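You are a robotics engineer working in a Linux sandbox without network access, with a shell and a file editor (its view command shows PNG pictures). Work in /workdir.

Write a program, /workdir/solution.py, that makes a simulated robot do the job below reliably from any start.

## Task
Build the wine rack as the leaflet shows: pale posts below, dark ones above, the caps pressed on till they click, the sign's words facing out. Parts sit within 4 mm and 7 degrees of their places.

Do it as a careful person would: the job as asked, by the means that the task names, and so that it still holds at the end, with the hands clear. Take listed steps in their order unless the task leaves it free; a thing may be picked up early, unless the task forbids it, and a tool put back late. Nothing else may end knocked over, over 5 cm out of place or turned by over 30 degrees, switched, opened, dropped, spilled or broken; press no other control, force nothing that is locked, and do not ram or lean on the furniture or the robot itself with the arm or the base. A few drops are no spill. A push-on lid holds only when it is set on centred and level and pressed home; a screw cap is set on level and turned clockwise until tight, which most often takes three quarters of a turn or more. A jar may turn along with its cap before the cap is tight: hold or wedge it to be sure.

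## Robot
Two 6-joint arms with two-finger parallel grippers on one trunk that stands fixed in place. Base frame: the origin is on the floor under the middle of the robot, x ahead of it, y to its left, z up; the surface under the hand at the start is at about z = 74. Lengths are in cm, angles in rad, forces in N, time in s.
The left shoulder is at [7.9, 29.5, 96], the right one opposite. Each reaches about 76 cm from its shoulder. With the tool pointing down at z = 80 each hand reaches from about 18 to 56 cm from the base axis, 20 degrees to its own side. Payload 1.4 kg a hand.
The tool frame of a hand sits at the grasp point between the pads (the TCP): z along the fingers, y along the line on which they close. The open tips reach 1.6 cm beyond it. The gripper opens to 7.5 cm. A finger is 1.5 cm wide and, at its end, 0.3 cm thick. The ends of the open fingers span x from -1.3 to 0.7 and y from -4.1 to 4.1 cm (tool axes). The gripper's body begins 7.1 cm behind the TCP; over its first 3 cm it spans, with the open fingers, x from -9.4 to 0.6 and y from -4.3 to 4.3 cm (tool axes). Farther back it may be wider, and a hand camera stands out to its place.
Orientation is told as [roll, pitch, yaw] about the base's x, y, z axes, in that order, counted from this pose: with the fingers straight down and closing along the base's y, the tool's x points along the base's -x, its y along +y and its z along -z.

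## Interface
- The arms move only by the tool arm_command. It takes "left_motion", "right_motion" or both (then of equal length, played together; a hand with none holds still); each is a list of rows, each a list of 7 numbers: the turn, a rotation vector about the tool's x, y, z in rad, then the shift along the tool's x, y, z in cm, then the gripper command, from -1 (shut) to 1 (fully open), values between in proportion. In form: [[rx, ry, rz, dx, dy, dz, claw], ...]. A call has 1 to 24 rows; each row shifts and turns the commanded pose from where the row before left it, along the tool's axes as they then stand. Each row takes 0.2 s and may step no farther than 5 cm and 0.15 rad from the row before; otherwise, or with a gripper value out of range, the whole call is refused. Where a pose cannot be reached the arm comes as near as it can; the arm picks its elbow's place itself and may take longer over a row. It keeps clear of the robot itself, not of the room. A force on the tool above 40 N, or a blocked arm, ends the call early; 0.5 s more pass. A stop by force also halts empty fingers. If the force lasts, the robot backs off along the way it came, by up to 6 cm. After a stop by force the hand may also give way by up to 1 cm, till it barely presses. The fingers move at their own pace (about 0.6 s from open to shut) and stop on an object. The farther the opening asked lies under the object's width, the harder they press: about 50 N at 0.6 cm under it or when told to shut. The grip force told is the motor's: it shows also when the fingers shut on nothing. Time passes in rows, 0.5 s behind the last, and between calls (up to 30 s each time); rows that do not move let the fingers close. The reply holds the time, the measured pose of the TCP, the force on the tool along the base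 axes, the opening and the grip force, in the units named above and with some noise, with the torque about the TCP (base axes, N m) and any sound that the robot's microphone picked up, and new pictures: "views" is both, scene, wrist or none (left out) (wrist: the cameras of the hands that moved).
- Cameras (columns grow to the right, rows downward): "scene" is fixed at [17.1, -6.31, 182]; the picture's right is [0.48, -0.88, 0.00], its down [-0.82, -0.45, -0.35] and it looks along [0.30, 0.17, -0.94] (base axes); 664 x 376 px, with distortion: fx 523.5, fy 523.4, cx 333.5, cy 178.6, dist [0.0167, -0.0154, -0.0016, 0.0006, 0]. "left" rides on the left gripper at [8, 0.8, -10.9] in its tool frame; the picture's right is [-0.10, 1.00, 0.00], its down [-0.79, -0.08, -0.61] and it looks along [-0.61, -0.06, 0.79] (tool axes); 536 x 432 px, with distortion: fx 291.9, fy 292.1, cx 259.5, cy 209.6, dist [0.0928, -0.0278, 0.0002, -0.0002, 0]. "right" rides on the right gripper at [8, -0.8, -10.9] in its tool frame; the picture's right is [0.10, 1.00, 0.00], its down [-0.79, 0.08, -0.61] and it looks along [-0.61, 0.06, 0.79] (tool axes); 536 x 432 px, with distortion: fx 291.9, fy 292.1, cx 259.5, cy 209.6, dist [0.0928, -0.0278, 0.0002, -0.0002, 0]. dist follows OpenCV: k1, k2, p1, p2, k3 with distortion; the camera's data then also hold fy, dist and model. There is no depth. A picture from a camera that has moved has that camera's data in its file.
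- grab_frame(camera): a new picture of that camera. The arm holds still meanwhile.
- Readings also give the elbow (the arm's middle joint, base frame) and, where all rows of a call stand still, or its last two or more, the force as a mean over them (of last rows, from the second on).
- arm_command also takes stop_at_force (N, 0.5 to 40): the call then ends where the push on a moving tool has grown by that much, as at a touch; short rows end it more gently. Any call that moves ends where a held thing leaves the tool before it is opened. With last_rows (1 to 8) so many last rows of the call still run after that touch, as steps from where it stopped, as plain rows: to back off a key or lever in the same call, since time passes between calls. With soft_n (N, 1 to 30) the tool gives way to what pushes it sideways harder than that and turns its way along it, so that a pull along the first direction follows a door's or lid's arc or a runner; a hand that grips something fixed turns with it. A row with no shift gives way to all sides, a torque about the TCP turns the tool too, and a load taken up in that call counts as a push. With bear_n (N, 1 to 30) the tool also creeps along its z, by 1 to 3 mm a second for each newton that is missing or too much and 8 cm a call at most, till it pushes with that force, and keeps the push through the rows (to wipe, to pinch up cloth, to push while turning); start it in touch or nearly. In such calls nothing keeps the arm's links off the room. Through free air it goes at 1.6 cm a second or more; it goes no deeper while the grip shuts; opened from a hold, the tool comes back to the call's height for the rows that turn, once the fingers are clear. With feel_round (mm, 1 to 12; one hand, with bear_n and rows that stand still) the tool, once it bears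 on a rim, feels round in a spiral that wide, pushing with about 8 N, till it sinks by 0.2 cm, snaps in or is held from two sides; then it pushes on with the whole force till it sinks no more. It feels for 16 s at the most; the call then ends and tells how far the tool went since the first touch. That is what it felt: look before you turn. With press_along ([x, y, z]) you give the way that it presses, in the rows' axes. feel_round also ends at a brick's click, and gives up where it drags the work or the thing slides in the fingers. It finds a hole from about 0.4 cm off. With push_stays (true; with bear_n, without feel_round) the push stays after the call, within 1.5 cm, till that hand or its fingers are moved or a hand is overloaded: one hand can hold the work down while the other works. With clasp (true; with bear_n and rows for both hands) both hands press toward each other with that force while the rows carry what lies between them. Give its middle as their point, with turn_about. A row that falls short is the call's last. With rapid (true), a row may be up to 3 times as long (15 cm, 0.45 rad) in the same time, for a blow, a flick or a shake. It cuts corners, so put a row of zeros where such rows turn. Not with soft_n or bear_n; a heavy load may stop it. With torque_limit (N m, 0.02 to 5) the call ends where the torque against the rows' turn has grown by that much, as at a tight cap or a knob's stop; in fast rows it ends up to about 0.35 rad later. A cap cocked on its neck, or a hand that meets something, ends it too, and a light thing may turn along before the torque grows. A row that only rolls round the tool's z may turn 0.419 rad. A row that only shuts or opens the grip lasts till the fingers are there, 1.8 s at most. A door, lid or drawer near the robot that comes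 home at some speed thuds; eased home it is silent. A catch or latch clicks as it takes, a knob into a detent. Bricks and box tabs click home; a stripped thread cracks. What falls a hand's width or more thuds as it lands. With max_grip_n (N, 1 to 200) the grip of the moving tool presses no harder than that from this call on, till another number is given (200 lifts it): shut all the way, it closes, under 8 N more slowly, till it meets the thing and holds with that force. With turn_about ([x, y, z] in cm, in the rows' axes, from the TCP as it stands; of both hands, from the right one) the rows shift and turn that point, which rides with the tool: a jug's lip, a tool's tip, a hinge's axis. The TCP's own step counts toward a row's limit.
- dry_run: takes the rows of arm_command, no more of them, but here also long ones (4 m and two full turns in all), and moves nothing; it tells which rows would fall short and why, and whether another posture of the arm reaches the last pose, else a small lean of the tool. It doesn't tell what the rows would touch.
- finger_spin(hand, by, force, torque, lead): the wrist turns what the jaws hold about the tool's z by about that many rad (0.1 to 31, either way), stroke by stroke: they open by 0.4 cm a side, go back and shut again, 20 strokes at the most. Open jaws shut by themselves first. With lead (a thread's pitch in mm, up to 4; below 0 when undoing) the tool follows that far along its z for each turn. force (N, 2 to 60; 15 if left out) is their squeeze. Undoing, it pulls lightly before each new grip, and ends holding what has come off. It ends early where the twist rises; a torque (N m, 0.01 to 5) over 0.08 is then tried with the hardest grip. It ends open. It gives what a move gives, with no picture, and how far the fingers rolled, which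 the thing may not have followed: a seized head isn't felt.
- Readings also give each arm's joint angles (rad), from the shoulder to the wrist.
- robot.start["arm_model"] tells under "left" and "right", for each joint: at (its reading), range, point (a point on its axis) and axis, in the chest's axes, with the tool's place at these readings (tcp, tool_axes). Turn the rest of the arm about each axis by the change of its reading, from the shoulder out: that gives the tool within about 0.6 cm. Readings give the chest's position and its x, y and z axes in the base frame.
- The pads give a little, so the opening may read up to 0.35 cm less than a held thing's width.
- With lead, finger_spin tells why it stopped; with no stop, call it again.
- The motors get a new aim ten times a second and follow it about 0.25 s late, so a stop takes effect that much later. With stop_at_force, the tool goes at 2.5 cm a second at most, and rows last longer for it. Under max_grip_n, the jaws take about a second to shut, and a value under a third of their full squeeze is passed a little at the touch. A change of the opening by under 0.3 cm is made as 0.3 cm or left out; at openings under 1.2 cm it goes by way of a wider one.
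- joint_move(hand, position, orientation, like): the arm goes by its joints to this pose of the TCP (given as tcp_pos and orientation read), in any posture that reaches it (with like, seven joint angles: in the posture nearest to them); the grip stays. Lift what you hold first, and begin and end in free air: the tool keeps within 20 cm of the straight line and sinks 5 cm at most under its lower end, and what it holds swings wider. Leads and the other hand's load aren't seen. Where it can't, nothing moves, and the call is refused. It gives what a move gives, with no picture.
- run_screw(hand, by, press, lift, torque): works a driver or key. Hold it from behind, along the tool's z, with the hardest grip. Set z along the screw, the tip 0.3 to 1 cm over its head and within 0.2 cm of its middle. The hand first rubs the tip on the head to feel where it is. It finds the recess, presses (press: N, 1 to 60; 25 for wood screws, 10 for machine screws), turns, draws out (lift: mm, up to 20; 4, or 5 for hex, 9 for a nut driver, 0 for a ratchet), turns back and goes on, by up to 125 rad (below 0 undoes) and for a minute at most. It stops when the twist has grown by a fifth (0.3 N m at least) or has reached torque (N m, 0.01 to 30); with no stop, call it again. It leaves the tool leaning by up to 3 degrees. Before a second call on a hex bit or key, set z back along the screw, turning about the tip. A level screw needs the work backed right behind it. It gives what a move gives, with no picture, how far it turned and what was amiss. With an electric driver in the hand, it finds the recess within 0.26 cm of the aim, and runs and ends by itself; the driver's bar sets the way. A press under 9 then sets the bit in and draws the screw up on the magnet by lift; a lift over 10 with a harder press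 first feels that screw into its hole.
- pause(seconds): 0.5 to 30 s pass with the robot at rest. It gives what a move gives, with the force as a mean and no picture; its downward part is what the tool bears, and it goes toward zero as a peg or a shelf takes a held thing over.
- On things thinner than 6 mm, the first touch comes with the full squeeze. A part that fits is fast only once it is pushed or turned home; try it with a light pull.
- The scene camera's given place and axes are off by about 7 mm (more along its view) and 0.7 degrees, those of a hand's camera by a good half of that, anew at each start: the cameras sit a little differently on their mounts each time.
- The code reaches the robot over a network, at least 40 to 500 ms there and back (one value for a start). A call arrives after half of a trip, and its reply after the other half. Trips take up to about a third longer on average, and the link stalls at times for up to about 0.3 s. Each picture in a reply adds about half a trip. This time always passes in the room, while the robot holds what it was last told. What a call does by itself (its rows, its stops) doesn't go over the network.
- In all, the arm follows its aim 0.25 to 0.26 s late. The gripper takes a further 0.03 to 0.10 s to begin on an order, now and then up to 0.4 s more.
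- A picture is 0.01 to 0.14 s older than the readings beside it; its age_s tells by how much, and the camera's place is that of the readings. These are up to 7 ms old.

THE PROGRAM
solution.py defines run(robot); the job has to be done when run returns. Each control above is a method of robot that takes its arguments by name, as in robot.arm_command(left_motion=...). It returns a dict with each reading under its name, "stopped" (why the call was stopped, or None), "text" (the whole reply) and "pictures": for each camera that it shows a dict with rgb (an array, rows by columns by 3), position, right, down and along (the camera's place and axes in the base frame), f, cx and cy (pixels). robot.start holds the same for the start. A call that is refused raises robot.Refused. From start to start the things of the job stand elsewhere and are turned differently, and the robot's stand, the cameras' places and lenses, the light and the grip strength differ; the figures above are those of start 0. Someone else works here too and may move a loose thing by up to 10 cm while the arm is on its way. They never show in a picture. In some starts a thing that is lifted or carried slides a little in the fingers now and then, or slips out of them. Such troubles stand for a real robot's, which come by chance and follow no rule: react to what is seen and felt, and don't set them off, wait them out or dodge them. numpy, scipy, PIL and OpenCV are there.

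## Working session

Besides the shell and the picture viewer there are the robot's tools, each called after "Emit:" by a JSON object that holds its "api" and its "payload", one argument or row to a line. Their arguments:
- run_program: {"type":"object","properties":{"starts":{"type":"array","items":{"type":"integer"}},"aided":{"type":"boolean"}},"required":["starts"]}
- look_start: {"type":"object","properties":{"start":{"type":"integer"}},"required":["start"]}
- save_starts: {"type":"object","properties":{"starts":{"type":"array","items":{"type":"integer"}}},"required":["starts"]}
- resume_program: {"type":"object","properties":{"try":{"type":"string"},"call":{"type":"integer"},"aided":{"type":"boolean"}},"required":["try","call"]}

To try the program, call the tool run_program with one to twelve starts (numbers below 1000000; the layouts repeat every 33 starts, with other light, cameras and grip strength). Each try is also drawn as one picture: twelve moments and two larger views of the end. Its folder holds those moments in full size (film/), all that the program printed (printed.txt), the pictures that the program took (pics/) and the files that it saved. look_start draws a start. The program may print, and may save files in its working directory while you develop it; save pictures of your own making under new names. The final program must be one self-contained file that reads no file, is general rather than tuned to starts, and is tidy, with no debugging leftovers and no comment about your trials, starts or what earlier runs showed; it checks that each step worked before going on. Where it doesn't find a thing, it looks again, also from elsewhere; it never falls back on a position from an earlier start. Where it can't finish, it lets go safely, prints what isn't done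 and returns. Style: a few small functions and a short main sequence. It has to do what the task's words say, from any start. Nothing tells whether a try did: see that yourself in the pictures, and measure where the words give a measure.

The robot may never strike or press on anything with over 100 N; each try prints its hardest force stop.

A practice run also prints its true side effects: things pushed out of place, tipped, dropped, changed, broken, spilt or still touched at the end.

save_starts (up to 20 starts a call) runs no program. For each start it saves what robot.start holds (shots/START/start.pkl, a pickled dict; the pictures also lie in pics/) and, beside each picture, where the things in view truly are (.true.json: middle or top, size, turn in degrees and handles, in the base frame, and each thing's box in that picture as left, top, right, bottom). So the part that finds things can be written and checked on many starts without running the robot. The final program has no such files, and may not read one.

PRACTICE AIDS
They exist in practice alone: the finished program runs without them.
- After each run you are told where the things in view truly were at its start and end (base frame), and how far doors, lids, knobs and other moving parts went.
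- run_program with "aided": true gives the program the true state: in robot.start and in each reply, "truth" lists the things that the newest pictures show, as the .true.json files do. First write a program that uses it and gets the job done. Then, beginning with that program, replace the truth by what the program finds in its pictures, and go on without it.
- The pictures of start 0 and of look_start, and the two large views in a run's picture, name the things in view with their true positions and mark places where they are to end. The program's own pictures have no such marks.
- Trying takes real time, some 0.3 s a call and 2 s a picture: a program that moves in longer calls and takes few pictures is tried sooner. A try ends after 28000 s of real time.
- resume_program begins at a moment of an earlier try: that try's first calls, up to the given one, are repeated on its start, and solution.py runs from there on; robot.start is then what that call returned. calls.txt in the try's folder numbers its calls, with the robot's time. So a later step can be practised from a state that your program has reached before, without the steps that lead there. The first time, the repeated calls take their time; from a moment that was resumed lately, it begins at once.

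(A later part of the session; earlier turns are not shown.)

```bash
cd /workdir && sed -n 48,125p src/k_skills.py; cat src/g_space.py src/h_rig.py
```

```text
        return np.array([(-half, 0, 0), (half, 0, 0)])

    def entry(self, end):
        """The part's poses, from its seat, right over it, just caught, and on the way in."""
        depth = DEPTH[self.kind]
        if self.kind != "sign":
            return [shift(z=depth + 0.4), shift(z=depth - 1.35)]
        # the slot has no lead-in: one corner goes first, and then along the slot to its end
        return [shift(end * x, 0, depth + z) @ pose(turn=(0, end * tilt, 0)) @ shift(-end * 3.5)
                for x, z, tilt in ((2.7, 0.35, 0.17), (2.7, -1.05, 0.17), (4.0, -1.0, 0.17), (3.9, -1.15, 0))]


def park(rig, arm):
    rig.move(arm, arm.parked, 0.0)


def make_room(rig, arm, *stops):
    """Parks the other arm if it is near the way through these joint angles."""
    other, way = rig.other(arm), np.vstack([np.linspace(a, b, 6) for a, b in zip((arm.q, *stops), stops)])
    if Space(arm, [], [], other.coarse(other.q)).gaps(*arm.spheres(way[1:])).min() < 6:
        park(rig, other)


def check(rig, part, *arms):
    """Looks at a part anew, and makes sure that it is where it is thought to be."""
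    rig.scene.shake(part, 0.3)
    if not is_seen(share(rig.look(*arms, at=part), part), part.kind) and part.parent is None:
        mislay(rig, part)
        raise Trouble(f"the {part.kind} is not where it was")


def close_in(rig, arm, part, hold):
    """Takes a close look at a part and brings the open fingers to this pose on it."""
    for _ in range(3):
        check(rig, part, *(rig.arms if part.parent else [arm]))
        T = part.world() @ hold
        if norm(twist(inv(T) @ arm.world())[:2]) < 1.3:
            break
        rig.glide(arm, T @ shift(z=-BACK), learn=0.7)
    for _ in range(3):
        rig.glide(arm, T @ shift(z=-BACK + 0.5), T @ shift(z=-BACK + 1.3), learn=0.9)
        if abs((inv(T) @ arm.world())[1, 3]) < 0.45:
            break
    rig.glide(arm, T)
    if norm(T[:3, 3] - arm.world()[:3, 3]) > 1.3:
        raise Trouble(f"the fingers do not get around the {part.kind}")


def pick(rig, arm, part, handling, G, way, q):
    """Takes a part up, from where it lies or from the other hand."""
    other = rig.other(arm)
    rig.move(arm, arm.solve(part.world() @ way @ G @ shift(z=-BACK), q)[0], handling.opening)
    close_in(rig, arm, part, way @ G @ shift(z=handling.sink))
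    rig.set_fingers(0.0, arm)
    log("gripped", part.kind, arm.gap, twist(inv(part.world() @ way @ G) @ arm.world()))  # dev
    if abs(arm.gap - handling.width + 0.1) > 0.35:
        if other.load is not part:
            mislay(rig, part)
        raise Trouble(f"the grip on the {part.kind} failed")
    arm.load, arm.grip.T, part.parent, part.T = part, np.eye(4), arm.grip, inv(G)
    rig.scene.doubt(arm.grip, IN_HAND)
    rig.scene.doubt(part, np.zeros(6))
    if other.load is part:
        return let_go(rig, other)
    rig.glide(arm, shift(z=3.5) @ arm.world(), learn=0.7)
    rig.lift_clear(arm)


def tool_at(arm, T):
    """The tool's pose that holds its load at this pose."""
    return T @ inv(arm.grip.T @ arm.load.T)


def offsets(part, seat, T):
    """By how much the part's marks miss those of a part at this pose."""
    return apply(part.world(), seat.marks()) - apply(T, seat.marks())


# ---------------------------------------------------------------- keeping clear of things


def block(x, y, z, radius=0.0):
    """A box with these ranges and rounded edges: its pose, its half sizes without the rounding, the radius."""
    ranges = np.array([x, y, z], float)
    return shift(*ranges.mean(1)), np.ptp(ranges, axis=1) / 2 - radius, radius


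def rod(radius, z, x=0.0, y=0.0):
    return block((x - radius, x + radius), (y - radius, y + radius), z, 0.7 * radius)


CORNERS = list(itertools.product((-SPAN, SPAN), ROWS))
SOLIDS = {"base": [block((-16, 16), (-9.85, 9.85), (0, BOARD)), block((-4, 4), (SLOT - 0.75, SLOT + 0.75), (0, RIM))]
          + [rod(0.4, (0, BOARD + DOWEL), x, y) for x, y in CORNERS],
          "rail": [block((-15.6, 15.6), (-1.1, 1.1), (0, RAIL))],
          "pale post": [rod(1.1, (0, POST)), rod(0.4, (POST, POST + DOWEL))],
          "dark post": [rod(1.1, (0, POST)), rod(0.4, (POST, POST + DOWEL))],
          "cap": [rod(1.1, (0, CAP))],
          "sign": [block((-3.5, 3.5), (-0.3, 0.3), (0, 4.2))],
          "stand": [block((-4.5, 4.5), (-2.05, 2.05), (0, 0.4)), block((-3.75, 3.75), (-0.9, 0.9), (0, 1.45))],
          "mat": [block((-10.4, 10.4), (-9, 9), (0, MAT))]}
TRUNK = [block((-12, 15.8), (-42, 42), (60, 91)), block((-14, 3), (-12, 12), (60, 190))]
TOP = block((0, 200), (-200, 200), (0, TABLE))


def room(edges):
    """The table, the wall beside it and the space in which the leaflet leans."""
    front, right, _ = edges
    place, half, _ = block((0, 20), (right + 37, right + 93), (0, 32))
    leaflet = pose((front + 42, 0, TABLE), (0, 0.35, 0)) @ place, half, 0.0
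    return [TOP, block((0, 200), (-200, right - 2), (0, 200)), leaflet]


def filling(kind):
    """Spheres (x, y, z, radius) that fill a part."""
    spheres = []
    for T, half, radius in SOLIDS[kind]:
        size = max(0.6, half.min() + radius)
        ends = np.maximum(half + radius - size, 0)
        for point in itertools.product(*(np.linspace(-e, e, int(e / size + 1.5)) for e in ends)):
            spheres.append((*apply(T, point), 1.15 * size))
    return np.array(spheres)


class Space:
    """What stands in the way of an arm."""

    def __init__(self, arm, fixed, parts, spheres=()):
        self.arm = arm
        self.solids = fixed + [(shift(*point), np.zeros(3), radius) for point, radius in spheres]
        self.solids += [(part.world() @ T, half, radius) for part in parts for T, half, radius in SOLIDS[part.kind]]

    def gaps(self, points, radii=0.0):
        """For each set of spheres, the distance from every solid."""
        cloud, gaps = np.ascontiguousarray(points.reshape(-1, 3).T), []
        for T, half, radius in self.solids:
            over = np.abs(T[:3, :3].T @ cloud - (T[:3, 3] @ T[:3, :3])[:, None]) - half[:, None]
            gap = np.sqrt((np.maximum(over, 0) ** 2).sum(0)) + np.minimum(over.max(0), 0)
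            gaps.append((gap.reshape(points.shape[:-1]) - radii).min(-1) - radius)
        return np.stack(gaps, -1)

    def body(self, q):
        """The spheres of the arm and of what it holds."""
        points, radii = self.arm.spheres(q, None if self.arm.load else self.arm.opening)
        load = self.arm.load
        if load is not None:
            spheres = filling(load.kind)
            held = apply(self.arm.true_chain(q)[0] @ load.parent.T @ load.T, spheres[:, :3])
            points, radii = np.concatenate([points, held], -2), np.r_[radii, spheres[:, 3]]
        return points, radii

    def route(self, goal, margin=2.5, count=120):
        """Joint angles through which the arm gets to the goal; near its ends the way may be as tight as they are."""
        arm, rng = self.arm, np.random.default_rng(count)
        ends = np.array([arm.q, goal])
        end_points, end_gaps = self.body(ends)[0], self.gaps(*self.body(ends))

        def free(q):
            points, radii = self.body(q)
            away = norm(points[:, None] - end_points).max(-1)
            needed = np.minimum(margin, (end_gaps - 0.25 + 0.12 * away[..., None]).min(1))
            return (self.gaps(points, radii) > needed).all(1) & (np.isfinite(arm.strain(q)) | (away.min(1) < 10))

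        def passable(a, b):
            sweep = norm(np.diff(self.body(np.linspace(a, b, 5))[0], axis=0)).max(1).sum()
            return free(np.linspace(a, b, int(sweep / 1.5) + 3)).all()
        if passable(*ends):
            return [goal]
        T = arm.true_chain(ends)[0]
        lifts = [shift(0, 0, up) @ T @ shift(z=-back) for up in (0, 4, 9, 15, 22) for back in (0, 5, 10)]
        nodes = [arm.solve(np.array(lifts[1:]), ends)[0].reshape(-1, 6), [arm.parked]]
        for spread in (0.15, 0.3, 0.6):
            along = rng.uniform(-0.25, 1.25, (count, 1)).clip(0, 1)
            nodes.append(arm.q + along * (goal - arm.q) + rng.normal(0, spread, (count, 6)))
        nodes = np.vstack(nodes)
        nodes = np.vstack([ends, nodes[free(nodes)]])
        costs, passed = norm((nodes[:, None] - nodes) * [1, 1, 0.8, 0.6, 0.5, 0.4]) ** 1.15 + 0.1, set()
        for _ in range(3 * count):
            total, before = dijkstra(costs, indices=1, return_predecessors=True)
            if not np.isfinite(total[0]):
                break
            way = [0]
            while way[-1] != 1:
                way.append(before[way[-1]])
            for a, b in zip(way, way[1:]):
                if (a, b) not in passed and not passable(nodes[a], nodes[b]):
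                    costs[a, b] = costs[b, a] = np.inf
                    costs[[a, b]] *= 1.05
                    costs[:, [a, b]] *= 1.05
                    break
                passed.add((a, b))
            else:
                return list(nodes[way[1:]])
        if margin > 1.3:
            return self.route(goal, margin - 0.7, 2 * count)
        raise Trouble(f"the {arm.side} arm finds no free way")
# ---------------------------------------------------------------- moving and looking


class Rig:
    """The robot with all that is known of it and of the table."""

    def __init__(self, robot):
        self.robot, self.scene = robot, Scene()
        self.arms = [Arm(side, robot.start) for side in ("left", "right")]
        for arm in self.arms:
            self.scene.doubt(arm, ARM_DOUBT)
            self.scene.doubt(arm.camera, [0.3] * 3 + [0.006] * 3)
        self.fixed = [block((15, 200), (-200, 200), (0, TABLE + 15))]  # till the table has been seen
        self.edges, self.base, self.missing, self.steps = None, Part("base", np.eye(4)), [], []
        self.reply, self.sounds, self.seen, self.posts, self.stuck = robot.start, "", [], {}, []
        self.troubles, self.chance = 0, np.random.default_rng(0)

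    def whim(self, shape):
        """Costs by chance that grow with each trouble, so that a step is not tried the same way again."""
        return self.chance.random(shape) * max(0, self.troubles - 1)

    def other(self, arm):
        return self.arms[arm is self.arms[0]]

    def unknown(self):
        """The room in which the lost parts most likely are."""
        return [rod(11, (0, TABLE + part.shape.points[:, 2].max()), *part.T[:2, 3]) for part in self.missing if part.T[0, 3]]

    def space(self, arm):
        """All that is in an arm's way now."""
        other = self.other(arm)
        parts = [part for part in self.scene.parts if part is not arm.load]
        return Space(arm, TRUNK + self.fixed + self.unknown(), parts, other.coarse(other.q))

    def workspace(self, arm, without=None, parts=None):
        """What is in an arm's way while it works on a part, the other arm being parked."""
        other = self.other(arm)
        parts = [part for part in parts or self.scene.parts if part not in (arm.load, without)]
        return Space(arm, TRUNK + self.fixed[:2], parts, other.coarse(other.parked)[::2])

    def take(self, reply):
        self.reply = reply
        for arm in self.arms:
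            before = arm.q
            arm.read(reply)
            if np.abs(arm.q - before).max() > 5e-4:
                self.scene.drift(arm, norm(arm.q - before))

    def play(self, paths, rest=1, **options):
        """Leads arms through lists of joint angles, and lets them rest for some rows."""
        plans = {arm: arm.rows(path) for arm, path in paths.items()}
        count = max(len(rows) for rows, _ in plans.values()) + rest
        motions = {arm.side + "_motion": (rows + [[0.0] * 6 + rows[-1][6:]] * count)[:count]
                   for arm, (rows, _) in plans.items()}
        for first in range(0, count, 24):
            try:
                reply = self.robot.arm_command(**{hand: rows[first:first + 24] for hand, rows in motions.items()}, **options)
            except self.robot.Refused as refusal:
                self.halt(refusal)
            self.take(reply)
            self.sounds += " ".join(line for line in reply["text"].splitlines() if line.startswith("heard"))
            if reply["stopped"]:
                self.halt(reply["stopped"])
            if "out of reach" in reply["text"]:
                miss = max(norm(arm.chain(path[-1])[0][:3, 3] - arm.reading[:3, 3]) for arm, path in paths.items())
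                return self.halt("a pose was out of reach" if miss > 1.5 else None)
        for arm, path in paths.items():
            arm.aim = path[-1]
        return reply

    def halt(self, trouble):
        """A motion has ended early: the arms go on from where they are."""
        for arm in self.arms:
            arm.aim, arm.astray = arm.q, True
        if trouble:
            raise Trouble(trouble)

    def align(self, arm):
        """Commands an arm's aim outright, for rows only tell steps from a command that a stop has changed."""
        T, arm.astray = arm.chain(arm.aim)[0] @ DOWN, False
        angles = Rot.from_matrix(T[:3, :3]).as_euler("xyz")
        try:
            self.take(self.robot.joint_move(hand=arm.side, position=T[:3, 3].tolist(), orientation=angles.tolist(),
                                            like=np.insert(arm.aim, 2, 0).tolist()))
            log("aligned", arm.side, np.degrees(arm.q - arm.aim))  # dev
        except self.robot.Refused as refusal:
            raise Trouble(refusal)

    def move(self, arm, q, opening=None):
        """Goes to these joint angles around all that is in the way; the fingers open first or close last."""
        arm.opening = max(arm.opening, opening or 0.0)
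        way = self.space(arm).route(q)
        log("move", arm.side, len(way), arm.true_chain(q)[0][:3, 3])  # dev
        self.play({arm: arm.led([stop for stop in way for _ in range(2)])})
        miss = twist(inv(arm.world()) @ arm.true_chain(q)[0])
        if norm(miss[:3]) > 3 or norm(miss[3:]) > 0.12:
            self.halt(f"the {arm.side} arm did not get where it was sent")
        if arm.astray:
            self.align(arm)
        if opening is not None and opening < arm.opening:
            self.set_fingers(opening, arm)

    def follow(self, arm, path, learn=0.0):
        """Goes through joint angles close by; in free air it can learn how far the joints trail."""
        self.play({arm: arm.led(path)})
        arm.bias = np.clip(arm.bias + learn * (path[-1] - arm.q), -0.03, 0.03)
        log("   ", arm.side[0], len(path), "miss", arm.world()[:3, 3] - arm.true_chain(path[-1])[0][:3, 3], np.degrees(arm.q - path[-1]), arm.sense.astype(int), np.degrees(arm.bias) if learn else arm.force)  # dev

    def glide(self, arm, *poses, pace=1.2, learn=0.0):
        """Takes the tool straight from pose to pose."""
        path = []
        for start, end in zip((arm.world(), *poses), poses):
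            step = twist(inv(start) @ end)
            count = int(max(norm(step[:3]) / pace, norm(step[3:]) / 0.06)) + 1
            path += [start @ pose(*np.split(step * (i + 1) / count, 2)) for i in range(count)]
        self.follow(arm, arm.reach(path), learn)

    def hover(self, arm, T, points, within):
        """Comes down to a pose till these points of its load are in place, all joints sliding as they will below it."""
        for learn in (1.0, 0.7, 0.5, 0.5):
            back, q = arm.reach([shift(z=0.5) @ T, T])
            back -= 0.6 * FRICTION * np.sign(q - back + 3e-4 * arm.sense)
            self.follow(arm, [back, back, (back + q) / 2, q], learn)
            if norm((apply(arm.world() @ inv(T), points) - points) * [1, 1, 0.2]).max() < within:
                break

    def press(self, arm, force):
        """Pushes straight down for a moment."""
        lead = arm.yielding(arm.q, [0, 0, -force])
        self.play({arm: [arm.aim + part * lead for part in (0.4, 0.7, 1, 1, 1, 1, 0.6, 0.3, 0)]})

    def withdraw(self, arm, up=0.0, back=0.0):
        """Takes the tool up and back along its fingers, as far as it reaches with ease."""
        steps = [shift(z=t * up) @ arm.world() @ shift(z=-t * back) for t in np.linspace(0, 1, int(max(up, back) / 1.3) + 2)[1:]]
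        q, reached = arm.solve(np.array(steps), arm.q)
        path = list(q[np.logical_and.accumulate(reached & np.isfinite(arm.strain(q)))])
        if path:
            self.follow(arm, path)

    def lift_clear(self, arm):
        """Raises a load till it touches nothing."""
        for _ in range(4):
            space = self.workspace(arm)
            if space.gaps(*space.body(arm.q)).min() < 0.2:
                self.withdraw(arm, up=2)

    def relax(self, *arms):
        """Takes the strain out of the joints."""
        self.play({arm: [arm.q + arm.bias] for arm in arms}, rest=0)

    def set_fingers(self, opening, *arms):
        for arm in arms:
            arm.opening = opening
        self.play({arm: [arm.aim] for arm in arms}, rest=1)

    def shoot(self, *arms):
        """A reply with the pictures of these hands."""
        return self.play({arm: [arm.aim] for arm in arms}, rest=0, views="wrist")

    def views(self, reply):
        return [View(arm, reply, self.other(arm)) for arm in self.arms if arm.side in reply["pictures"]]

    def look(self, *arms, at=None):
        """Takes pictures and fits the estimate to them, with an eye on one part."""
        self.seen = self.views(self.shoot(*arms))
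        tally = self.scene.refit(self.seen, at)
        log("refit", self.scene.trials) if len(self.scene.trials) > 1 and np.argmax(self.scene.trials) else None  # dev
        snap(self, tally)  # dev
        return tally
```

```bash
cd /workdir && cat src/i_survey.py dev/wrap.py tools/build.py tools/brief.sh; ls dev tools runs | head -120
```

```text
# ---------------------------------------------------------------- taking stock

KIT = {"mat": 1, "rail": 6, "pale post": 4, "dark post": 4, "cap": 4, "stand": 1, "sign": 1}
# Where the left and the right hand look from: x, y, z, yaw and lean in degrees.
TOUR = [((34, 20, 98, -15, 5), (27, -28, 98, 10, -10)), ((38, 16, 98, -60, 15), (40, -32, 98, 0, 20)),
        ((29, 32, 99, -30, -8), (44, -28, 98, 50, 5)), ((30, 46, 98, 0, -5), (28, -6, 98, 15, -8)),
        ((40, 46, 98, 0, 20), (38, -2, 98, 60, 15)), ((42, 38, 98, 75, 10), (40, -14, 98, -45, 10))]


def is_seen(matched, kind, needed=0.33):
    """Whether so much of an outline is enough; a sign is dark and has its words near its edge."""
    return matched > needed * (0.7 if kind == "sign" else 1)


def fit_each(rig, views):
    """Fits earlier pictures one by one, each with the arms as they then stood."""
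    now, tally = rig.reply, {}
    for view in views:
        rig.take(view.reply)
        for part, counts in rig.scene.fit([view]).items():
            tally[part] = tally.get(part, 0) + counts
    rig.take(now)
    return tally


def set_down(rig, part, T, doubt):
    """Enters a part as standing loose at this pose."""
    part.parent, part.T, part.fallen = None, T, False
    rig.scene.doubt(part, doubt * RESTING)
    if part not in rig.scene.parts:
        rig.scene.parts.append(part)


def mislay(rig, part):
    """Enters a part as lost, with the place where it last was."""
    part.parent, part.T = None, part.world()
    rig.scene.parts.remove(part)
    rig.missing.append(part)


def ground(rig, T):
    """The pose set level on the table, or on the mat or the sign's stand if it is over it."""
    under = [{"mat": MAT, "stand": 0.4}[part.kind] for part in rig.scene.parts
             if part.kind in ("mat", "stand") and footprint(T[:2, 3], part.T, LOOKS[part.kind][2:]) > 0]
    return flat(*T[:2, 3], TABLE + sum(under), heading(T))


def fit_base(rig, views):
    """Fits the pictures in which the base matches best first, so that a doubtful one cannot mislead the estimate."""
    waiting = list(views)
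    for needed in (0.85, 0.75, 0.6):
        for view in list(waiting):
            before = rig.scene.snapshot()
            expected, hits = fit_each(rig, [view]).get(rig.base, (0, 0))
            if hits > needed * (expected + 10):
                waiting.remove(view)
            else:
                rig.scene.restore(before)
    return share(fit_each(rig, views), rig.base)


def find_base(rig, views):
    """Finds the base, which way round it lies, and by it the first estimate of the arms' errors."""
    scene, T = rig.scene, next(candidates(views, "base", [], (0, -99, 99)))[1]
    set_down(rig, rig.base, T, 2.0)
    before, trials = scene.snapshot(), []
    for turn in (0, np.pi):
        scene.restore(before)
        rig.base.T = T @ flat(0, 0, 0, turn)
        trials.append((fit_base(rig, views), scene.snapshot()))
    best, state = max(trials, key=lambda trial: trial[0])
    log("base", [round(t[0], 2) for t in trials])  # dev
    scene.restore(state)
    scene.cov *= 4
    fit_each(rig, views)
    return best > 0.5


def places(rig, views, kind, refused):
    """Poses at which a part of this kind may stand, the likeliest first."""
    if kind == "sign":
        for stand in (part for part in rig.scene.parts if part.kind == "stand" and not refused):
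            yield stand.T @ shift(z=0.4)
    taken = [part for part in rig.scene.parts if part.kind not in ("mat", "stand") and part.parent is None]
    for score, T in candidates(views, kind, taken + refused, rig.edges):
        if score < 0.22:
            return
        yield T if kind == "mat" else ground(rig, T)


def find_missing(rig, views):
    """Looks in these pictures for the parts whose places are not known: first for all at once, then one by one."""
    refused = {kind: [] for kind in KIT}
    for attempt in range(7):
        tried = []
        for kind in KIT:
            wanted = [part for part in rig.missing if part.kind == kind][:1 if attempt else None]
            for part, T in zip(wanted, places(rig, views, kind, refused[kind])):
                set_down(rig, part, T, 0.5)
                rig.scene.loosen(part, [1.5 * (kind == "rail"), 0, 0, 0, 0, 0])
                tried.append(part)
        tally = fit_each(rig, views) if tried else {}
        log("found", [(p.kind, p.T[:2, 3].round(0).tolist(), round(share(tally, p), 2)) for p in tried])  # dev
        for part in tried:
            if is_seen(share(tally, part), part.kind, 0.4):
                rig.missing.remove(part)
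            else:
                rig.scene.parts.remove(part)
                refused[part.kind] += [Part(part.kind, part.T)] if attempt else []


def tour(rig):
    replies = []
    rig.set_fingers(0.0, *rig.arms)
    for stop in TOUR:
        for arm, (x, y, z, yaw, lean) in zip(rig.arms, stop):
            rig.move(arm, arm.solve(pointing((x, y, z), *np.radians([yaw, lean])))[0])
        replies.append(rig.shoot(*rig.arms))
    return replies


def take_stock(rig, replies):
    views = []
    for arm in rig.arms:
        pictures = [reply["pictures"][arm.side] for reply in replies]
        arm.camera.balance(pictures)
        rig.scene.measure_mount(arm.camera, arm.camera.fingertip(pictures))
    for reply in replies:
        rig.take(reply)
        views += rig.views(reply)
    if not find_base(rig, views):
        raise Trouble("the base is not to be seen")
    rig.edges = table_edges(views)
    rig.fixed = room(rig.edges)
    rig.missing = [Part(kind, np.eye(4)) for kind, count in KIT.items() for _ in range(count)]
    find_missing(rig, views)
    return views
# ---------------------------------------------------------------- development only
import pickle as _pickle, time as _time, traceback as _tb


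class Recorder:
    def __init__(s, robot):
        s.robot, s.start, s.Refused, s.n, s.truth = robot, robot.start, robot.Refused, 0, {}
        s.out = open("log.pkl", "wb")
        s.save("start", {}, robot.start)

    def save(s, name, kw, reply):
        d = {k: v for k, v in reply.items() if k != "pictures"}
        d["pics"] = {}
        for c, p in (reply.get("pictures") or {}).items():
            f = f"my{s.n:03d}_{c}.png"
            cv2.imwrite(f, p["rgb"][..., ::-1])
            d["pics"][c] = {**{k: v for k, v in p.items() if k != "rgb"}, "file": f}
        s.last = reply if 'time' in reply else s.last
        _pickle.dump((s.n, name, kw, d), s.out)
        s.out.flush()
        s.n += 1

    def __getattr__(s, name):
        def call(**kw):
            reply = getattr(s.robot, name)(**kw)
            s.save(name, kw, reply)
            return reply
        return call


np.set_printoptions(precision=2, suppress=True, linewidth=200)
_REC = []
_old_init = Recorder.__init__
def _init(s, robot):
    _old_init(s, robot); _REC.append(s)
Recorder.__init__ = _init


def log(*a):
    def f(x):
        return f"{x:.2f}" if isinstance(x, float) else str(x).replace("\n", "").replace("np.float64", "")
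    with open("mylog.txt", "a") as o:
        o.write((f"[{_REC[0].n - 1} {_REC[0].last['time']:.0f}s] " if _REC else "") + " ".join(map(f, a)) + "\n")


def snap(rig, tally):
    n = _REC[0].n - 1
    for v in rig.seen:
        im = np.clip(v.rgb[..., ::-1] * 1.25, 0, 255).astype(np.uint8)
        e = getattr(v, "edges", None)
        if e is not None:
            for q, d, g in zip(e.place()[0], e.misses()[0], e.good):
                cv2.circle(im, tuple(np.round(q).astype(int).tolist()), 1, (255, 0, 0) if not g else (0, 255, 0) if abs(d) < 1.5 else (0, 0, 255), -1)
        cv2.imwrite(f"fit{n:03d}_{v.camera.parent.side}.jpg", im)
    with open("est.pkl", "ab") as o:
        _pickle.dump((n, [(p.kind, p.world(), "loose" if p.parent is None else "seated" if p.parent is rig.base else "held", tally.get(p)) for p in rig.scene.parts],
                      [(a.errors.copy(), a.camera.T.copy(), a.bias.copy()) for a in rig.arms]), o)


class _Pickler(_pickle.Pickler):
    def persistent_id(s, obj):
        if isinstance(obj, Recorder): return ("robot", "")
        if isinstance(obj, type) and globals().get(obj.__name__) is obj and obj.__module__ == __name__: return ("class", obj.__name__)
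        if isinstance(obj, Shape): return ("shape", next(k for k, v in SHAPES.items() if v is obj))


class _Unpickler(_pickle.Unpickler):
    def persistent_load(s, pid):
        return _REC[0] if pid[0] == "robot" else globals()[pid[1]] if pid[0] == "class" else SHAPES[pid[1]]


def checkpoint(rig):
    keep = rig.seen, rig.reply
    rig.seen, rig.reply = [], {k: v for k, v in rig.reply.items() if k != "pictures"}
    with open(f"state{_REC[0].n - 1:04d}.pkl", "wb") as o:
        _Pickler(o).dump(rig)
    rig.seen, rig.reply = keep
    log("checkpoint")


def resumed(path):
    rig = _Unpickler(open(path, "rb")).load()
    _REC[0].n = int(path[-8:-4]) + 1
    return rig


def guarded(f):
    def run(robot):
        try:
            f(robot)
        except Exception:
            log(_tb.format_exc().replace("\n", " | "))
            print("CRASH", _tb.format_exc().splitlines()[-1])
    return run
import sys,glob
# build.py            -> final solution.py from src/ (lines ending in "# dev" dropped)
# build.py dev [x.py] -> src/ + dev/wrap.py (+ x.py)
dev=len(sys.argv)>1
parts=[open(f).read().rstrip('\n')+'\n' for f in sorted(glob.glob('/workdir/src/*.py'))]
if dev: parts+=[open('/workdir/dev/wrap.py').read()]+[open('/workdir/'+f).read() for f in sys.argv[1:] if f.endswith('.py')]
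if dev: parts.append('run = guarded(run)\nRESUME = %r\n'%next(('/workdir/'+f for f in sys.argv[1:] if f.endswith('.pkl')),None))
else: parts=[''.join(l for l in p.splitlines(True) if not l.rstrip().endswith('# dev')) for p in parts]
out='/workdir/solution.py'
open(out,'w').write('\n\n'.join(parts))
compile(open(out).read(),out,'exec'); print('built',sum(p.count('\n') for p in parts),'lines')
#!/bin/bash
# brief.sh run [pattern] : key lines of mylog
grep -E "${2:-CARRY|PROBE|SEATED|TROUBLE|CRASH|Traceback|BASE}" /workdir/runs/$1/mylog.txt | sed -E 's/ +/ /g; s/\[ /[/g; s/ \]/]/g; s/ grasp / g/; s/ way / w/; s/ cost.*//; s/ grip \[.*//' | cut -c1-${3:-130}
dev:
dragtest.py
feel.py
near.py
only_survey.py
survey.py
sysid.py
wrap.py

runs:
003_start0
004_start0
005_start0
006_start0
006_start1
007_start1
008_start0
008_start12
008_start13
008_start15
008_start2
008_start23
008_start29
008_start3
008_start30
008_start32
008_start4
008_start7
009_start0
010_start0
011_start10
011_start25
011_start32
011_start4
012_start10
013_start10
013_start4
014_start10
014_start25
014_start32
014_start4
015_start10
015_start25
015_start32
015_start4
016_start10
016_start25
016_start32
016_start4
017_start0
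017_start10
017_start25
017_start3
018_start1
018_start11
018_start14
018_start16
018_start17
018_start18
018_start5
018_start6
018_start8
018_start9
019_start19
019_start20
019_start21
019_start22
019_start24
019_start26
019_start27
019_start28
019_start31
020_start0
020_start1
020_start10
020_start19
020_start3
020_start4
020_start6
020_start9
021_start0
022_start0
023_start0
024_start0
025_start0
025_start19
025_start4
025_start6
026_start17
026_start20
026_start28
026_start31

tools:
brief.sh
build.py
calls.py
cmds.py
crops.py
ctx.sh
dbg.py
edit.py
explib.py
fake.py
feas.py
fr.py
fr2.py
geo0.py
kin.py
lag.py
lag2.py
last.py
lib.py
looks.py
m1.py
m2.py
m3.py
m4.py
meas.py
mklayout.py
```

```bash
cd /workdir && cat src/d_vision.py src/e_scene.py
```

```text
# ---------------------------------------------------------------- pictures

# A colour is log(red/green), log(blue/green) and log(green), against the table's. For each surface:
# its paint, mean and spread, and how the first number goes with the third and the second with the first.
COLOURS = [(WOOD, (0.24, -0.38, -0.45), (0.04, 0.055, 0.35), (-0.08, -2.2)),
           (WOOD, (0.16, -0.28, -0.30), (0.03, 0.045, 0.30), (-0.10, -1.8)),
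           (DARK, (0.31, -0.24, -1.10), (0.07, 0.045, 0.30), (-0.16, -1.2)),
           (DARK, (0.40, -0.31, -1.60), (0.10, 0.100, 0.40), (-0.20, -0.8)),
           (DARK, (0.58, -0.80, -2.20), (0.17, 0.350, 0.40), (-0.30, -0.2)),
           (BRASS, (0.28, -1.20, -0.60), (0.05, 0.250, 0.35), (-0.07, -5.0)),
           (BRASS, (0.42, -1.20, -1.20), (0.08, 0.300, 0.50), (-0.35, -0.2)),
           (BLUE, (-0.18, 0.19, -1.12), (0.04, 0.040, 0.30), (-0.05, -0.5)),
           (BLACK, (0.00, 0.00, -1.30), (0.04, 0.060, 0.35), (-0.05, -1.2)),
           (GREY, (0.00, 0.00, 0.00), (0.02, 0.025, 0.27), (-0.06, -1.3)),
           (OTHER, (0.09, -0.10, -0.10), (0.03, 0.045, 0.28), (-0.07, -1.2)),
           (OTHER, (0.06, -0.13, -0.10), (0.02, 0.025, 0.25), (-0.05, -1.0)),
           (OTHER, (-0.19, -0.05, -0.15), (0.03, 0.040, 0.30), (0.10, 1.5))]
LOW, STEP, BINS = np.array([-0.4, -2.2, -3.0]), np.array([0.015, 0.025, 0.15]), np.array([94, 104, 27])
TRUNK_POINTS = np.vstack(slab(-12, 16, -43, 43, 60, 91, 8, 24))


def colour_table():
    """The chance of each paint for every colour."""
    cells = LOW + STEP * np.indices(BINS).reshape(3, -1).T
    table = np.zeros((7, len(cells)), np.float32)
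    for paint, mean, spread, slopes in COLOURS:
        off = cells - mean
        off[:, :2] -= off[:, [2, 0]] * slopes
        table[paint] += (1 + ((off / spread) ** 2).sum(1) / 4) ** -3.5 / np.prod(spread)
    return np.vstack([table, table[DARK] + table[BLACK]]) / table.sum(0)


PAINTS = colour_table()


def log_colours(rgb):
    r, g, b = cv2.split(cv2.log(cv2.GaussianBlur(rgb.astype(np.float32), (0, 0), 0.8) + 2))
    return cv2.merge([r - g, b - g, g])


class Camera(Frame):
    """A hand's camera: its mount on the tool, its lens and its colour cast."""

    def __init__(self, arm, picture):
        axes = np.c_[picture["right"], picture["down"], picture["along"]]
        super().__init__(inv(arm.reading) @ pose(picture["position"], Rot.from_matrix(axes).as_rotvec()), arm)
        self.size = picture["rgb"].shape[1::-1]
        self.focus, self.centre = np.array([picture["f"], picture["fy"]]), np.array([picture["cx"], picture["cy"]])
        K = np.vstack([np.c_[np.diag(self.focus), self.centre], [0, 0, 1]])
        self.lens = cv2.initUndistortRectifyMap(K, np.array(picture["dist"]), None, K, self.size, cv2.CV_32FC1)
        inside = cv2.remap(np.ones(self.size[::-1], np.uint8), *self.lens, cv2.INTER_NEAREST)
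        self.outside = cv2.erode(inside, np.ones((5, 5)), borderValue=0) == 0
        self.white = None

    def balance(self, pictures):
        """Takes the table's colour as white: what is bright and has the hue of the grey gripper."""
        samples = []
        for picture in pictures:
            colours = log_colours(picture["rgb"])
            grey = colours[-60:-10, 180:350].mean((0, 1))
            colours = colours[:200:3, ::3].reshape(-1, 3)
            samples.append(colours[(norm(colours[:, :2] - grey[:2]) < 0.15) & (colours[:, 2] > grey[2] + 0.6)])
        self.white = np.median(np.vstack(samples), 0)

    def fingertip(self, pictures):
        """The pixel of the shut fingers' tip: the top of what stays dark in all pictures."""
        green = [cv2.GaussianBlur(cv2.remap(p["rgb"][..., 1], *self.lens, cv2.INTER_LINEAR), (0, 0), 0.7)
                 for p in pictures]
        dark = cv2.connectedComponents((np.max(green, 0) < 0.7 * np.exp(self.white[2])).astype(np.uint8))[1]
        fingers = dark[:, 200:320] == dark[380, 260]
        top = fingers.any(1).argmax()
        return np.array([200 + np.flatnonzero(fingers[top + 2]).mean(), top - 0.5])

    def project(self, T, points):
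        """Pixels and depths of points, for the camera standing at T."""
        local = apply(inv(T), points)
        return local[..., :2] / np.maximum(local[..., 2:], 0.1) * self.focus + self.centre, local[..., 2]


def sample(image, pixels):
    pixels = np.clip(pixels, -1e4, 1e4).astype(np.float32)
    return cv2.remap(image, pixels, None, cv2.INTER_LINEAR, borderMode=cv2.BORDER_REPLICATE)


class View:
    """One picture without its distortion, with the chance of each paint and what the arms hide."""

    def __init__(self, owner, reply, other):
        camera, picture = owner.camera, reply["pictures"][owner.side]
        self.camera, self.reply, self.T = camera, reply, camera.world()
        self.rgb = cv2.remap(picture["rgb"].astype(np.float32), *camera.lens, cv2.INTER_CUBIC,
                             borderMode=cv2.BORDER_REPLICATE).clip(0, 255)
        cell = np.clip((log_colours(self.rgb) - camera.white - LOW) / STEP + 0.5, 0, BINS - 1).astype(int)
        self.paint = PAINTS.take(cell @ [BINS[1] * BINS[2], BINS[2], 1], 1)
        self.blind = camera.outside.astype(np.uint8)
        for arm in (owner, other):
            for piece in gripper_pieces(arm.gap):
                pixels, depth = camera.project(self.T, apply(arm.world(), piece))
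                if depth.min() > 1:
                    cv2.fillConvexPoly(self.blind, cv2.convexHull(pixels.astype(np.int32)), 1)
        for point, radius in zip(*other.spheres(other.q, limbs_only=True)):
            pixel, depth = camera.project(self.T, point)
            if depth > radius + 1:
                cv2.circle(self.blind, pixel.astype(int).tolist(), int(1.2 * radius * camera.focus[0] / depth), 1, -1)
        self.blind = self.taken = cv2.dilate(self.blind, np.ones((7, 7)))
        self.expected = np.full(self.blind.shape, GREY, np.uint8)

    def unexplained(self, paint):
        """For each pixel: 1 where it shows this paint and no known part does, -1 where it is bare of it."""
        known = cv2.dilate((self.expected == paint).astype(np.uint8), np.ones((5, 5))) | self.blind
        pixels, depth = self.camera.project(self.T, TRUNK_POINTS)
        if paint == BLACK and (depth > 2).any():
            cv2.fillConvexPoly(known, cv2.convexHull(pixels[depth > 2].astype(np.int32)), 1)
        return self.paint[paint] * (known == 0) - (1 - self.paint[paint]) * (self.taken == 0)

    def outline(self, parts):
        """Points on the parts' outlines that should show as a change of colour."""
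        T, size, pieces = self.camera.world(), np.array(self.camera.size), []
        for n, part in enumerate(parts):
            shape, W = part.shape, part.world()
            pixels, depth = self.camera.project(T, apply(W, shape.points))
            low, high = (f.reduceat(np.c_[pixels, depth], shape.ends[:-1]) for f in (np.minimum, np.maximum))
            away = apply(W, shape.middles) - T[:3, 3]
            shown = (low[:, 2] > 2) & (high[:, :2] > 0).all(1) & (low[:, :2] < size).all(1) & ~part.covered()
            shown &= (shape.facing == 0) | (unit(away) @ W[:3, 2] * shape.facing < -0.3)
            for i in np.flatnonzero(shown):
                span = slice(shape.ends[i], shape.ends[i + 1])
                hull = cv2.convexHull(pixels[span].astype(np.float32), returnPoints=False)[:, 0]
                pieces.append((norm(away[i] * [1, 1, 1.3]) + shape.behind[i], n, shape.paints[i],
                               np.c_[pixels[span], shape.points[span]][np.r_[hull, hull[0]]]))
        if not pieces:
            return None
        distances, owners, paints, rings = zip(*sorted(pieces, key=lambda piece: -piece[0]))
        drawn = np.full(size[::-1], -1, np.int32)
        for i, ring in enumerate(rings):
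            cv2.fillConvexPoly(drawn, np.round(ring[:-1, :2] * 16).astype(np.int32), i, 8, 4)
        self.taken = self.blind | (drawn >= np.sum(np.array(distances) > BACKDROP))
        first, along = np.vstack([r[:-1] for r in rings]), np.vstack([np.diff(r, axis=0) for r in rings])
        length = np.clip(norm(along[:, :2]), 1e-6, 400)
        reached = np.cumsum(length)
        marks = np.arange(1, reached[-1], 4.0)
        edge = np.searchsorted(reached, marks)
        points = first[edge, 2:] + along[edge, 2:] * (1 - (reached[edge] - marks) / length[edge])[:, None]
        normals = unit(along[edge, :2])[:, ::-1] * [1, -1]
        piece = np.repeat(np.arange(len(rings)), [len(r) - 1 for r in rings])[edge]
        owner, paints = np.array(owners)[piece], np.array(paints + (GREY,))
        self.expected, worlds = paints.astype(np.uint8)[drawn], np.array([part.world() for part in parts])
        pixels = self.camera.project(T, apply(worlds[owner], points[:, None])[:, 0])[0]

        def at(image, offset):
            x, y = np.clip(np.round(pixels + offset * normals), 0, size - 1).astype(int).T
            return image[y, x]
        paint, beyond = paints[piece], paints[at(drawn, 2)]
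        keep = (at(drawn, -1.5) == piece) & (at(drawn, 2) < piece) & (at(self.blind, 0) == 0)
        keep &= (beyond != paint) & (paints[at(drawn, 3.5)] != paint)
        return Edges(self, parts, owner[keep], points[keep], normals[keep], paint[keep], beyond[keep])


class Edges:
    """Outline points of one view, and where along its normal each one is seen."""

    def __init__(self, view, parts, owner, points, normals, paint, beyond):
        self.view, self.parts, self.owner, self.points = view, parts, owner, points
        self.normals, self.paint, self.beyond = normals, paint, beyond
        self.seen, self.good, self.reach = None, None, None

    def place(self):
        """The points' pixels, and how far these move along the normals with a motion of the part."""
        camera = self.view.camera
        T, worlds = camera.world(), np.array([part.world() for part in self.parts])
        X = apply(worlds[self.owner], self.points[:, None])[:, 0]
        pixels, depth = camera.project(T, X)
        push = np.c_[self.normals * camera.focus, -(self.normals * (pixels - camera.centre)).sum(1)]
        push = push / depth[:, None] @ T[:3, :3].T
        return pixels, np.c_[push, np.cross(X, push)]

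    def search(self, reach):
        """Finds the step from each point's paint to another, within so many pixels."""
        view, pixels, rows = self.view, self.place()[0], np.arange(len(reach))

        def line(offsets):
            return pixels[:, None] + self.normals[:, None] * offsets[..., None]
        offsets = np.arange(-int(reach.max()) - 3, int(reach.max()) + 4.0)
        chance = np.zeros((len(rows), len(offsets)))
        for paint in np.unique(self.paint):
            chance[self.paint == paint] = sample(view.paint[paint], line(offsets)[self.paint == paint])
        hidden = sample(view.blind, line(offsets))
        mean = ndimage.uniform_filter1d(chance, 3)
        step, offsets = (mean[:, 1:-5] - mean[:, 5:-1]) * (hidden[:, 3:-3] == 0), offsets[3:-3]
        share = np.abs(offsets) / reach[:, None]
        best = (step * np.exp(-0.5 * share ** 2) * (share <= 1)).argmax(1)
        fine = np.arange(-3, 3.1, 0.5)
        across = line(offsets[best, None] + fine)
        colours = sum(sample(view.rgb, across + self.normals[:, None, ::-1] * [s, -s]) for s in (-1, 0, 1)) / 3
        change = colours[:, -2:].mean(1) - colours[:, :2].mean(1)
        slope = np.einsum("nkc,nc->nk", colours[:, 2:] - colours[:, :-2], unit(change)).clip(0)
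        slope = (slope - 0.4 * slope.max(1, keepdims=True)).clip(0) + 1e-6
        self.seen = line((offsets[best] + slope @ fine[1:-1] / slope.sum(1))[:, None])[:, 0]
        self.good, self.reach = (step[rows, best] > 0.3) & (share[rows, best] <= 1) & (norm(change) > 12), reach

    def misses(self):
        pixels, slopes = self.place()
        return ((pixels - self.seen) * self.normals).sum(1), slopes
# ---------------------------------------------------------------- the estimate of arms, cameras and parts

RESTING = np.array([1, 1, 0.03, 0.002, 0.002, 0.05])  # doubt about a part on the table, for 1 cm
SLIDING = np.array([0.8, 0.03, 0.6, 0.015, 0.1, 0.015])  # how far a held part may slide, in the tool's axes
MODEL_DOUBT = np.diag([0.015] * 3 + [0.001] * 3) ** 2  # what one picture cannot tell of a part


class Scene:
    """A Kalman filter over the arms' errors, the cameras' mounts and the poses of all parts."""

    def __init__(self):
        self.slots, self.cov, self.parts = {}, np.zeros((0, 0)), []

    def doubt(self, node, spread):
        """Forgets how well a thing is known, and takes this spread instead."""
        if node not in self.slots:
            self.slots[node] = slice(len(self.cov), len(self.cov) + len(spread))
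            self.cov = np.pad(self.cov, (0, len(spread)))
        own = self.slots[node]
        self.cov[own], self.cov[:, own] = 0, 0
        self.loosen(node, spread)

    def loosen(self, node, spread):
        own = self.slots[node]
        self.cov[own, own] += np.diag(np.square(spread))

    def unsettle(self, part, spread):
        """Adds doubt about a part along the base's axes."""
        own, axes = self.slots[part], np.kron(np.eye(2), part.world()[:3, :3])
        self.cov[own, own] += axes.T @ np.diag(np.square(spread)) @ axes

    def drift(self, arm, moved, scale=1.0):
        """An arm has moved by so many rad: the part of its error that depends on the posture fades."""
        kept = np.exp(-moved / 0.8 - 0.1)
        fade = np.ones(len(self.cov))
        fade[self.slots[arm]][DRIFT] = kept
        self.cov *= np.outer(fade, fade)
        arm.errors[DRIFT] *= kept
        fresh = np.zeros(len(ARM_DOUBT))
        fresh[DRIFT] = scale * ARM_DOUBT[DRIFT] * np.sqrt(1 - kept ** 2)
        self.loosen(arm, fresh)

    def slopes(self, node):
        """How a thing moves with each number of the estimate."""
        J = np.zeros((6, len(self.cov)))
        while node is not None:
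            J[:, self.slots[node]] = node.slopes()
            node = node.parent
        return J

    def links(self, edges):
        """For each part in a view: its points, and how it moves against the camera."""
        camera = self.slopes(edges.view.camera)
        return [(edges.parts[n], edges.owner == n, self.slopes(edges.parts[n]) - camera)
                for n in np.unique(edges.owner)]

    def spread(self, edges):
        """By how many pixels each outline point may be off."""
        slopes, variance = edges.place()[1], np.zeros(len(edges.owner))
        for _, own, J in self.links(edges):
            variance[own] = ((slopes[own] @ (J @ self.cov @ J.T)) * slopes[own]).sum(1)
        return np.sqrt(variance)

    def equations(self, matches, tolerance):
        H, b = np.zeros_like(self.cov), np.zeros(len(self.cov))
        for edges in matches:
            miss, slopes = edges.misses()
            scale = np.maximum(0.6, edges.reach * tolerance)
            weight = edges.good / (1 + (miss / scale) ** 2) ** 2 / (1.5 * scale) ** 2
            for part, own, J in self.links(edges):
                weighted, frame = slopes[own].T * weight[own], part.slopes()
                A = weighted @ slopes[own]
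                damp = J.T @ inv(np.eye(6) + A @ frame @ MODEL_DOUBT @ frame.T)
                H, b = H + damp @ A @ J, b + damp @ weighted @ miss[own]
        return H, b

    def snapshot(self):
        return {node: node.state() for node in self.slots}, self.cov.copy()

    def restore(self, snapshot, step=None):
        states, self.cov = snapshot[0], snapshot[1].copy()
        for node, own in self.slots.items():
            node.restore(states[node], np.zeros(own.stop - own.start) if step is None else step[own])

    def measure(self, J, miss, spread):
        """Takes in a measurement that the estimate misses by so much."""
        gain = self.cov @ J.T @ inv(J @ self.cov @ J.T + np.diag(np.square(spread)))
        self.restore(self.snapshot(), -gain @ miss)
        self.cov -= gain @ J @ self.cov

    def measure_mount(self, camera, pixel):
        """Sets a camera's mount by the pixel at which it sees the shut fingers' tip."""
        def tip(step):
            return camera.project(camera.T @ pose(step[:3], step[3:]), FINGERTIP)[0]
        J = np.zeros((2, len(self.cov)))
        J[:, self.slots[camera]] = np.transpose([(tip(e * 1e-3) - tip(-e * 1e-3)) / 2e-3 for e in np.eye(6)])
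        if norm(tip(np.zeros(6)) - pixel) < 30:
            self.measure(J, tip(np.zeros(6)) - pixel, [1.0, 1.2])

    def fit(self, views, first=0.0):
        """Moves the estimate, from a first step on, till the outlines lie on the pictures' edges.

        Gives for each part how many outline points should show, and how many of them do."""
        before, step, gain, tally = self.snapshot(), np.zeros(len(self.cov)) + first, np.eye(len(self.cov)), {}
        self.restore(before, step)
        for shrink in 0.45 ** np.arange(5):
            matches = [view.outline(self.parts) for view in views]
            matches = [edges for edges in matches if edges is not None and len(edges.owner)]
            for edges in matches:
                edges.search(np.maximum(3, shrink * np.minimum(3 * self.spread(edges) + 2, 60)))
            for tolerance in (0.7, 0.35, 0.2):
                H, b = self.equations(matches, tolerance)
                gain = inv(np.eye(len(H)) + self.cov @ H)
                step = gain @ self.cov @ (H @ step - b)
                self.restore(before, step)
            if all(edges.reach.max() <= 4 for edges in matches):
                break
        self.cov = gain @ self.cov
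        self.cov = (self.cov + self.cov.T) / 2
        for edges in matches:
            edges.view.T, edges.view.edges = edges.view.camera.world(), edges
            hit = edges.good & (np.abs(edges.misses()[0]) < 1.5)
            for part, own, _ in self.links(edges):
                tally[part] = tally.get(part, 0) + np.array([own.sum(), hit[own].sum()])
        return tally

    def refit(self, views, focus):
        """Fits the pictures; where they match badly, it begins anew with more doubt about the arms and one part."""
        before, trials, rng = self.snapshot(), [], np.random.default_rng(0)
        for attempt in range(9):
            self.restore(before)
            for view in views if attempt else []:
                self.drift(view.camera.parent, 1.0, 3)
            if attempt and focus:
                self.shake(focus)
            first = rng.multivariate_normal(np.zeros(len(self.cov)), self.cov - before[1], method="eigh", check_valid="ignore")
            tally = self.fit(views, first * (attempt > 1))
            (expected, hits), own = sum(tally.values(), np.zeros(2)), tally.get(focus, (0, 0))
            gain = hits - expected / 3 + 3 * own[1] - own[0]
            trials.append((gain - bool(attempt) * (15 + 0.08 * abs(gain)), tally, self.snapshot()))
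            if hits >= 0.6 * expected and (focus is None or share(tally, focus) > (0.4 if attempt else 0.68)):
                break
        _, tally, state = max(trials, key=lambda trial: trial[0])
        self.trials = [round(trial[0]) for trial in trials]  # dev
        self.restore(state)
        return tally

    def shake(self, part, scale=1.0):
        """Adds doubt about a part that may have slid on the table or in the fingers."""
        if part.parent is None:
            self.unsettle(part, scale * RESTING)
        else:
            self.loosen(part.parent, scale * SLIDING)


def share(tally, part):
    """How much of a part's outline was seen where it should be."""
    expected, hits = tally.get(part, (0, 0))
    return hits / (expected + 4)
```

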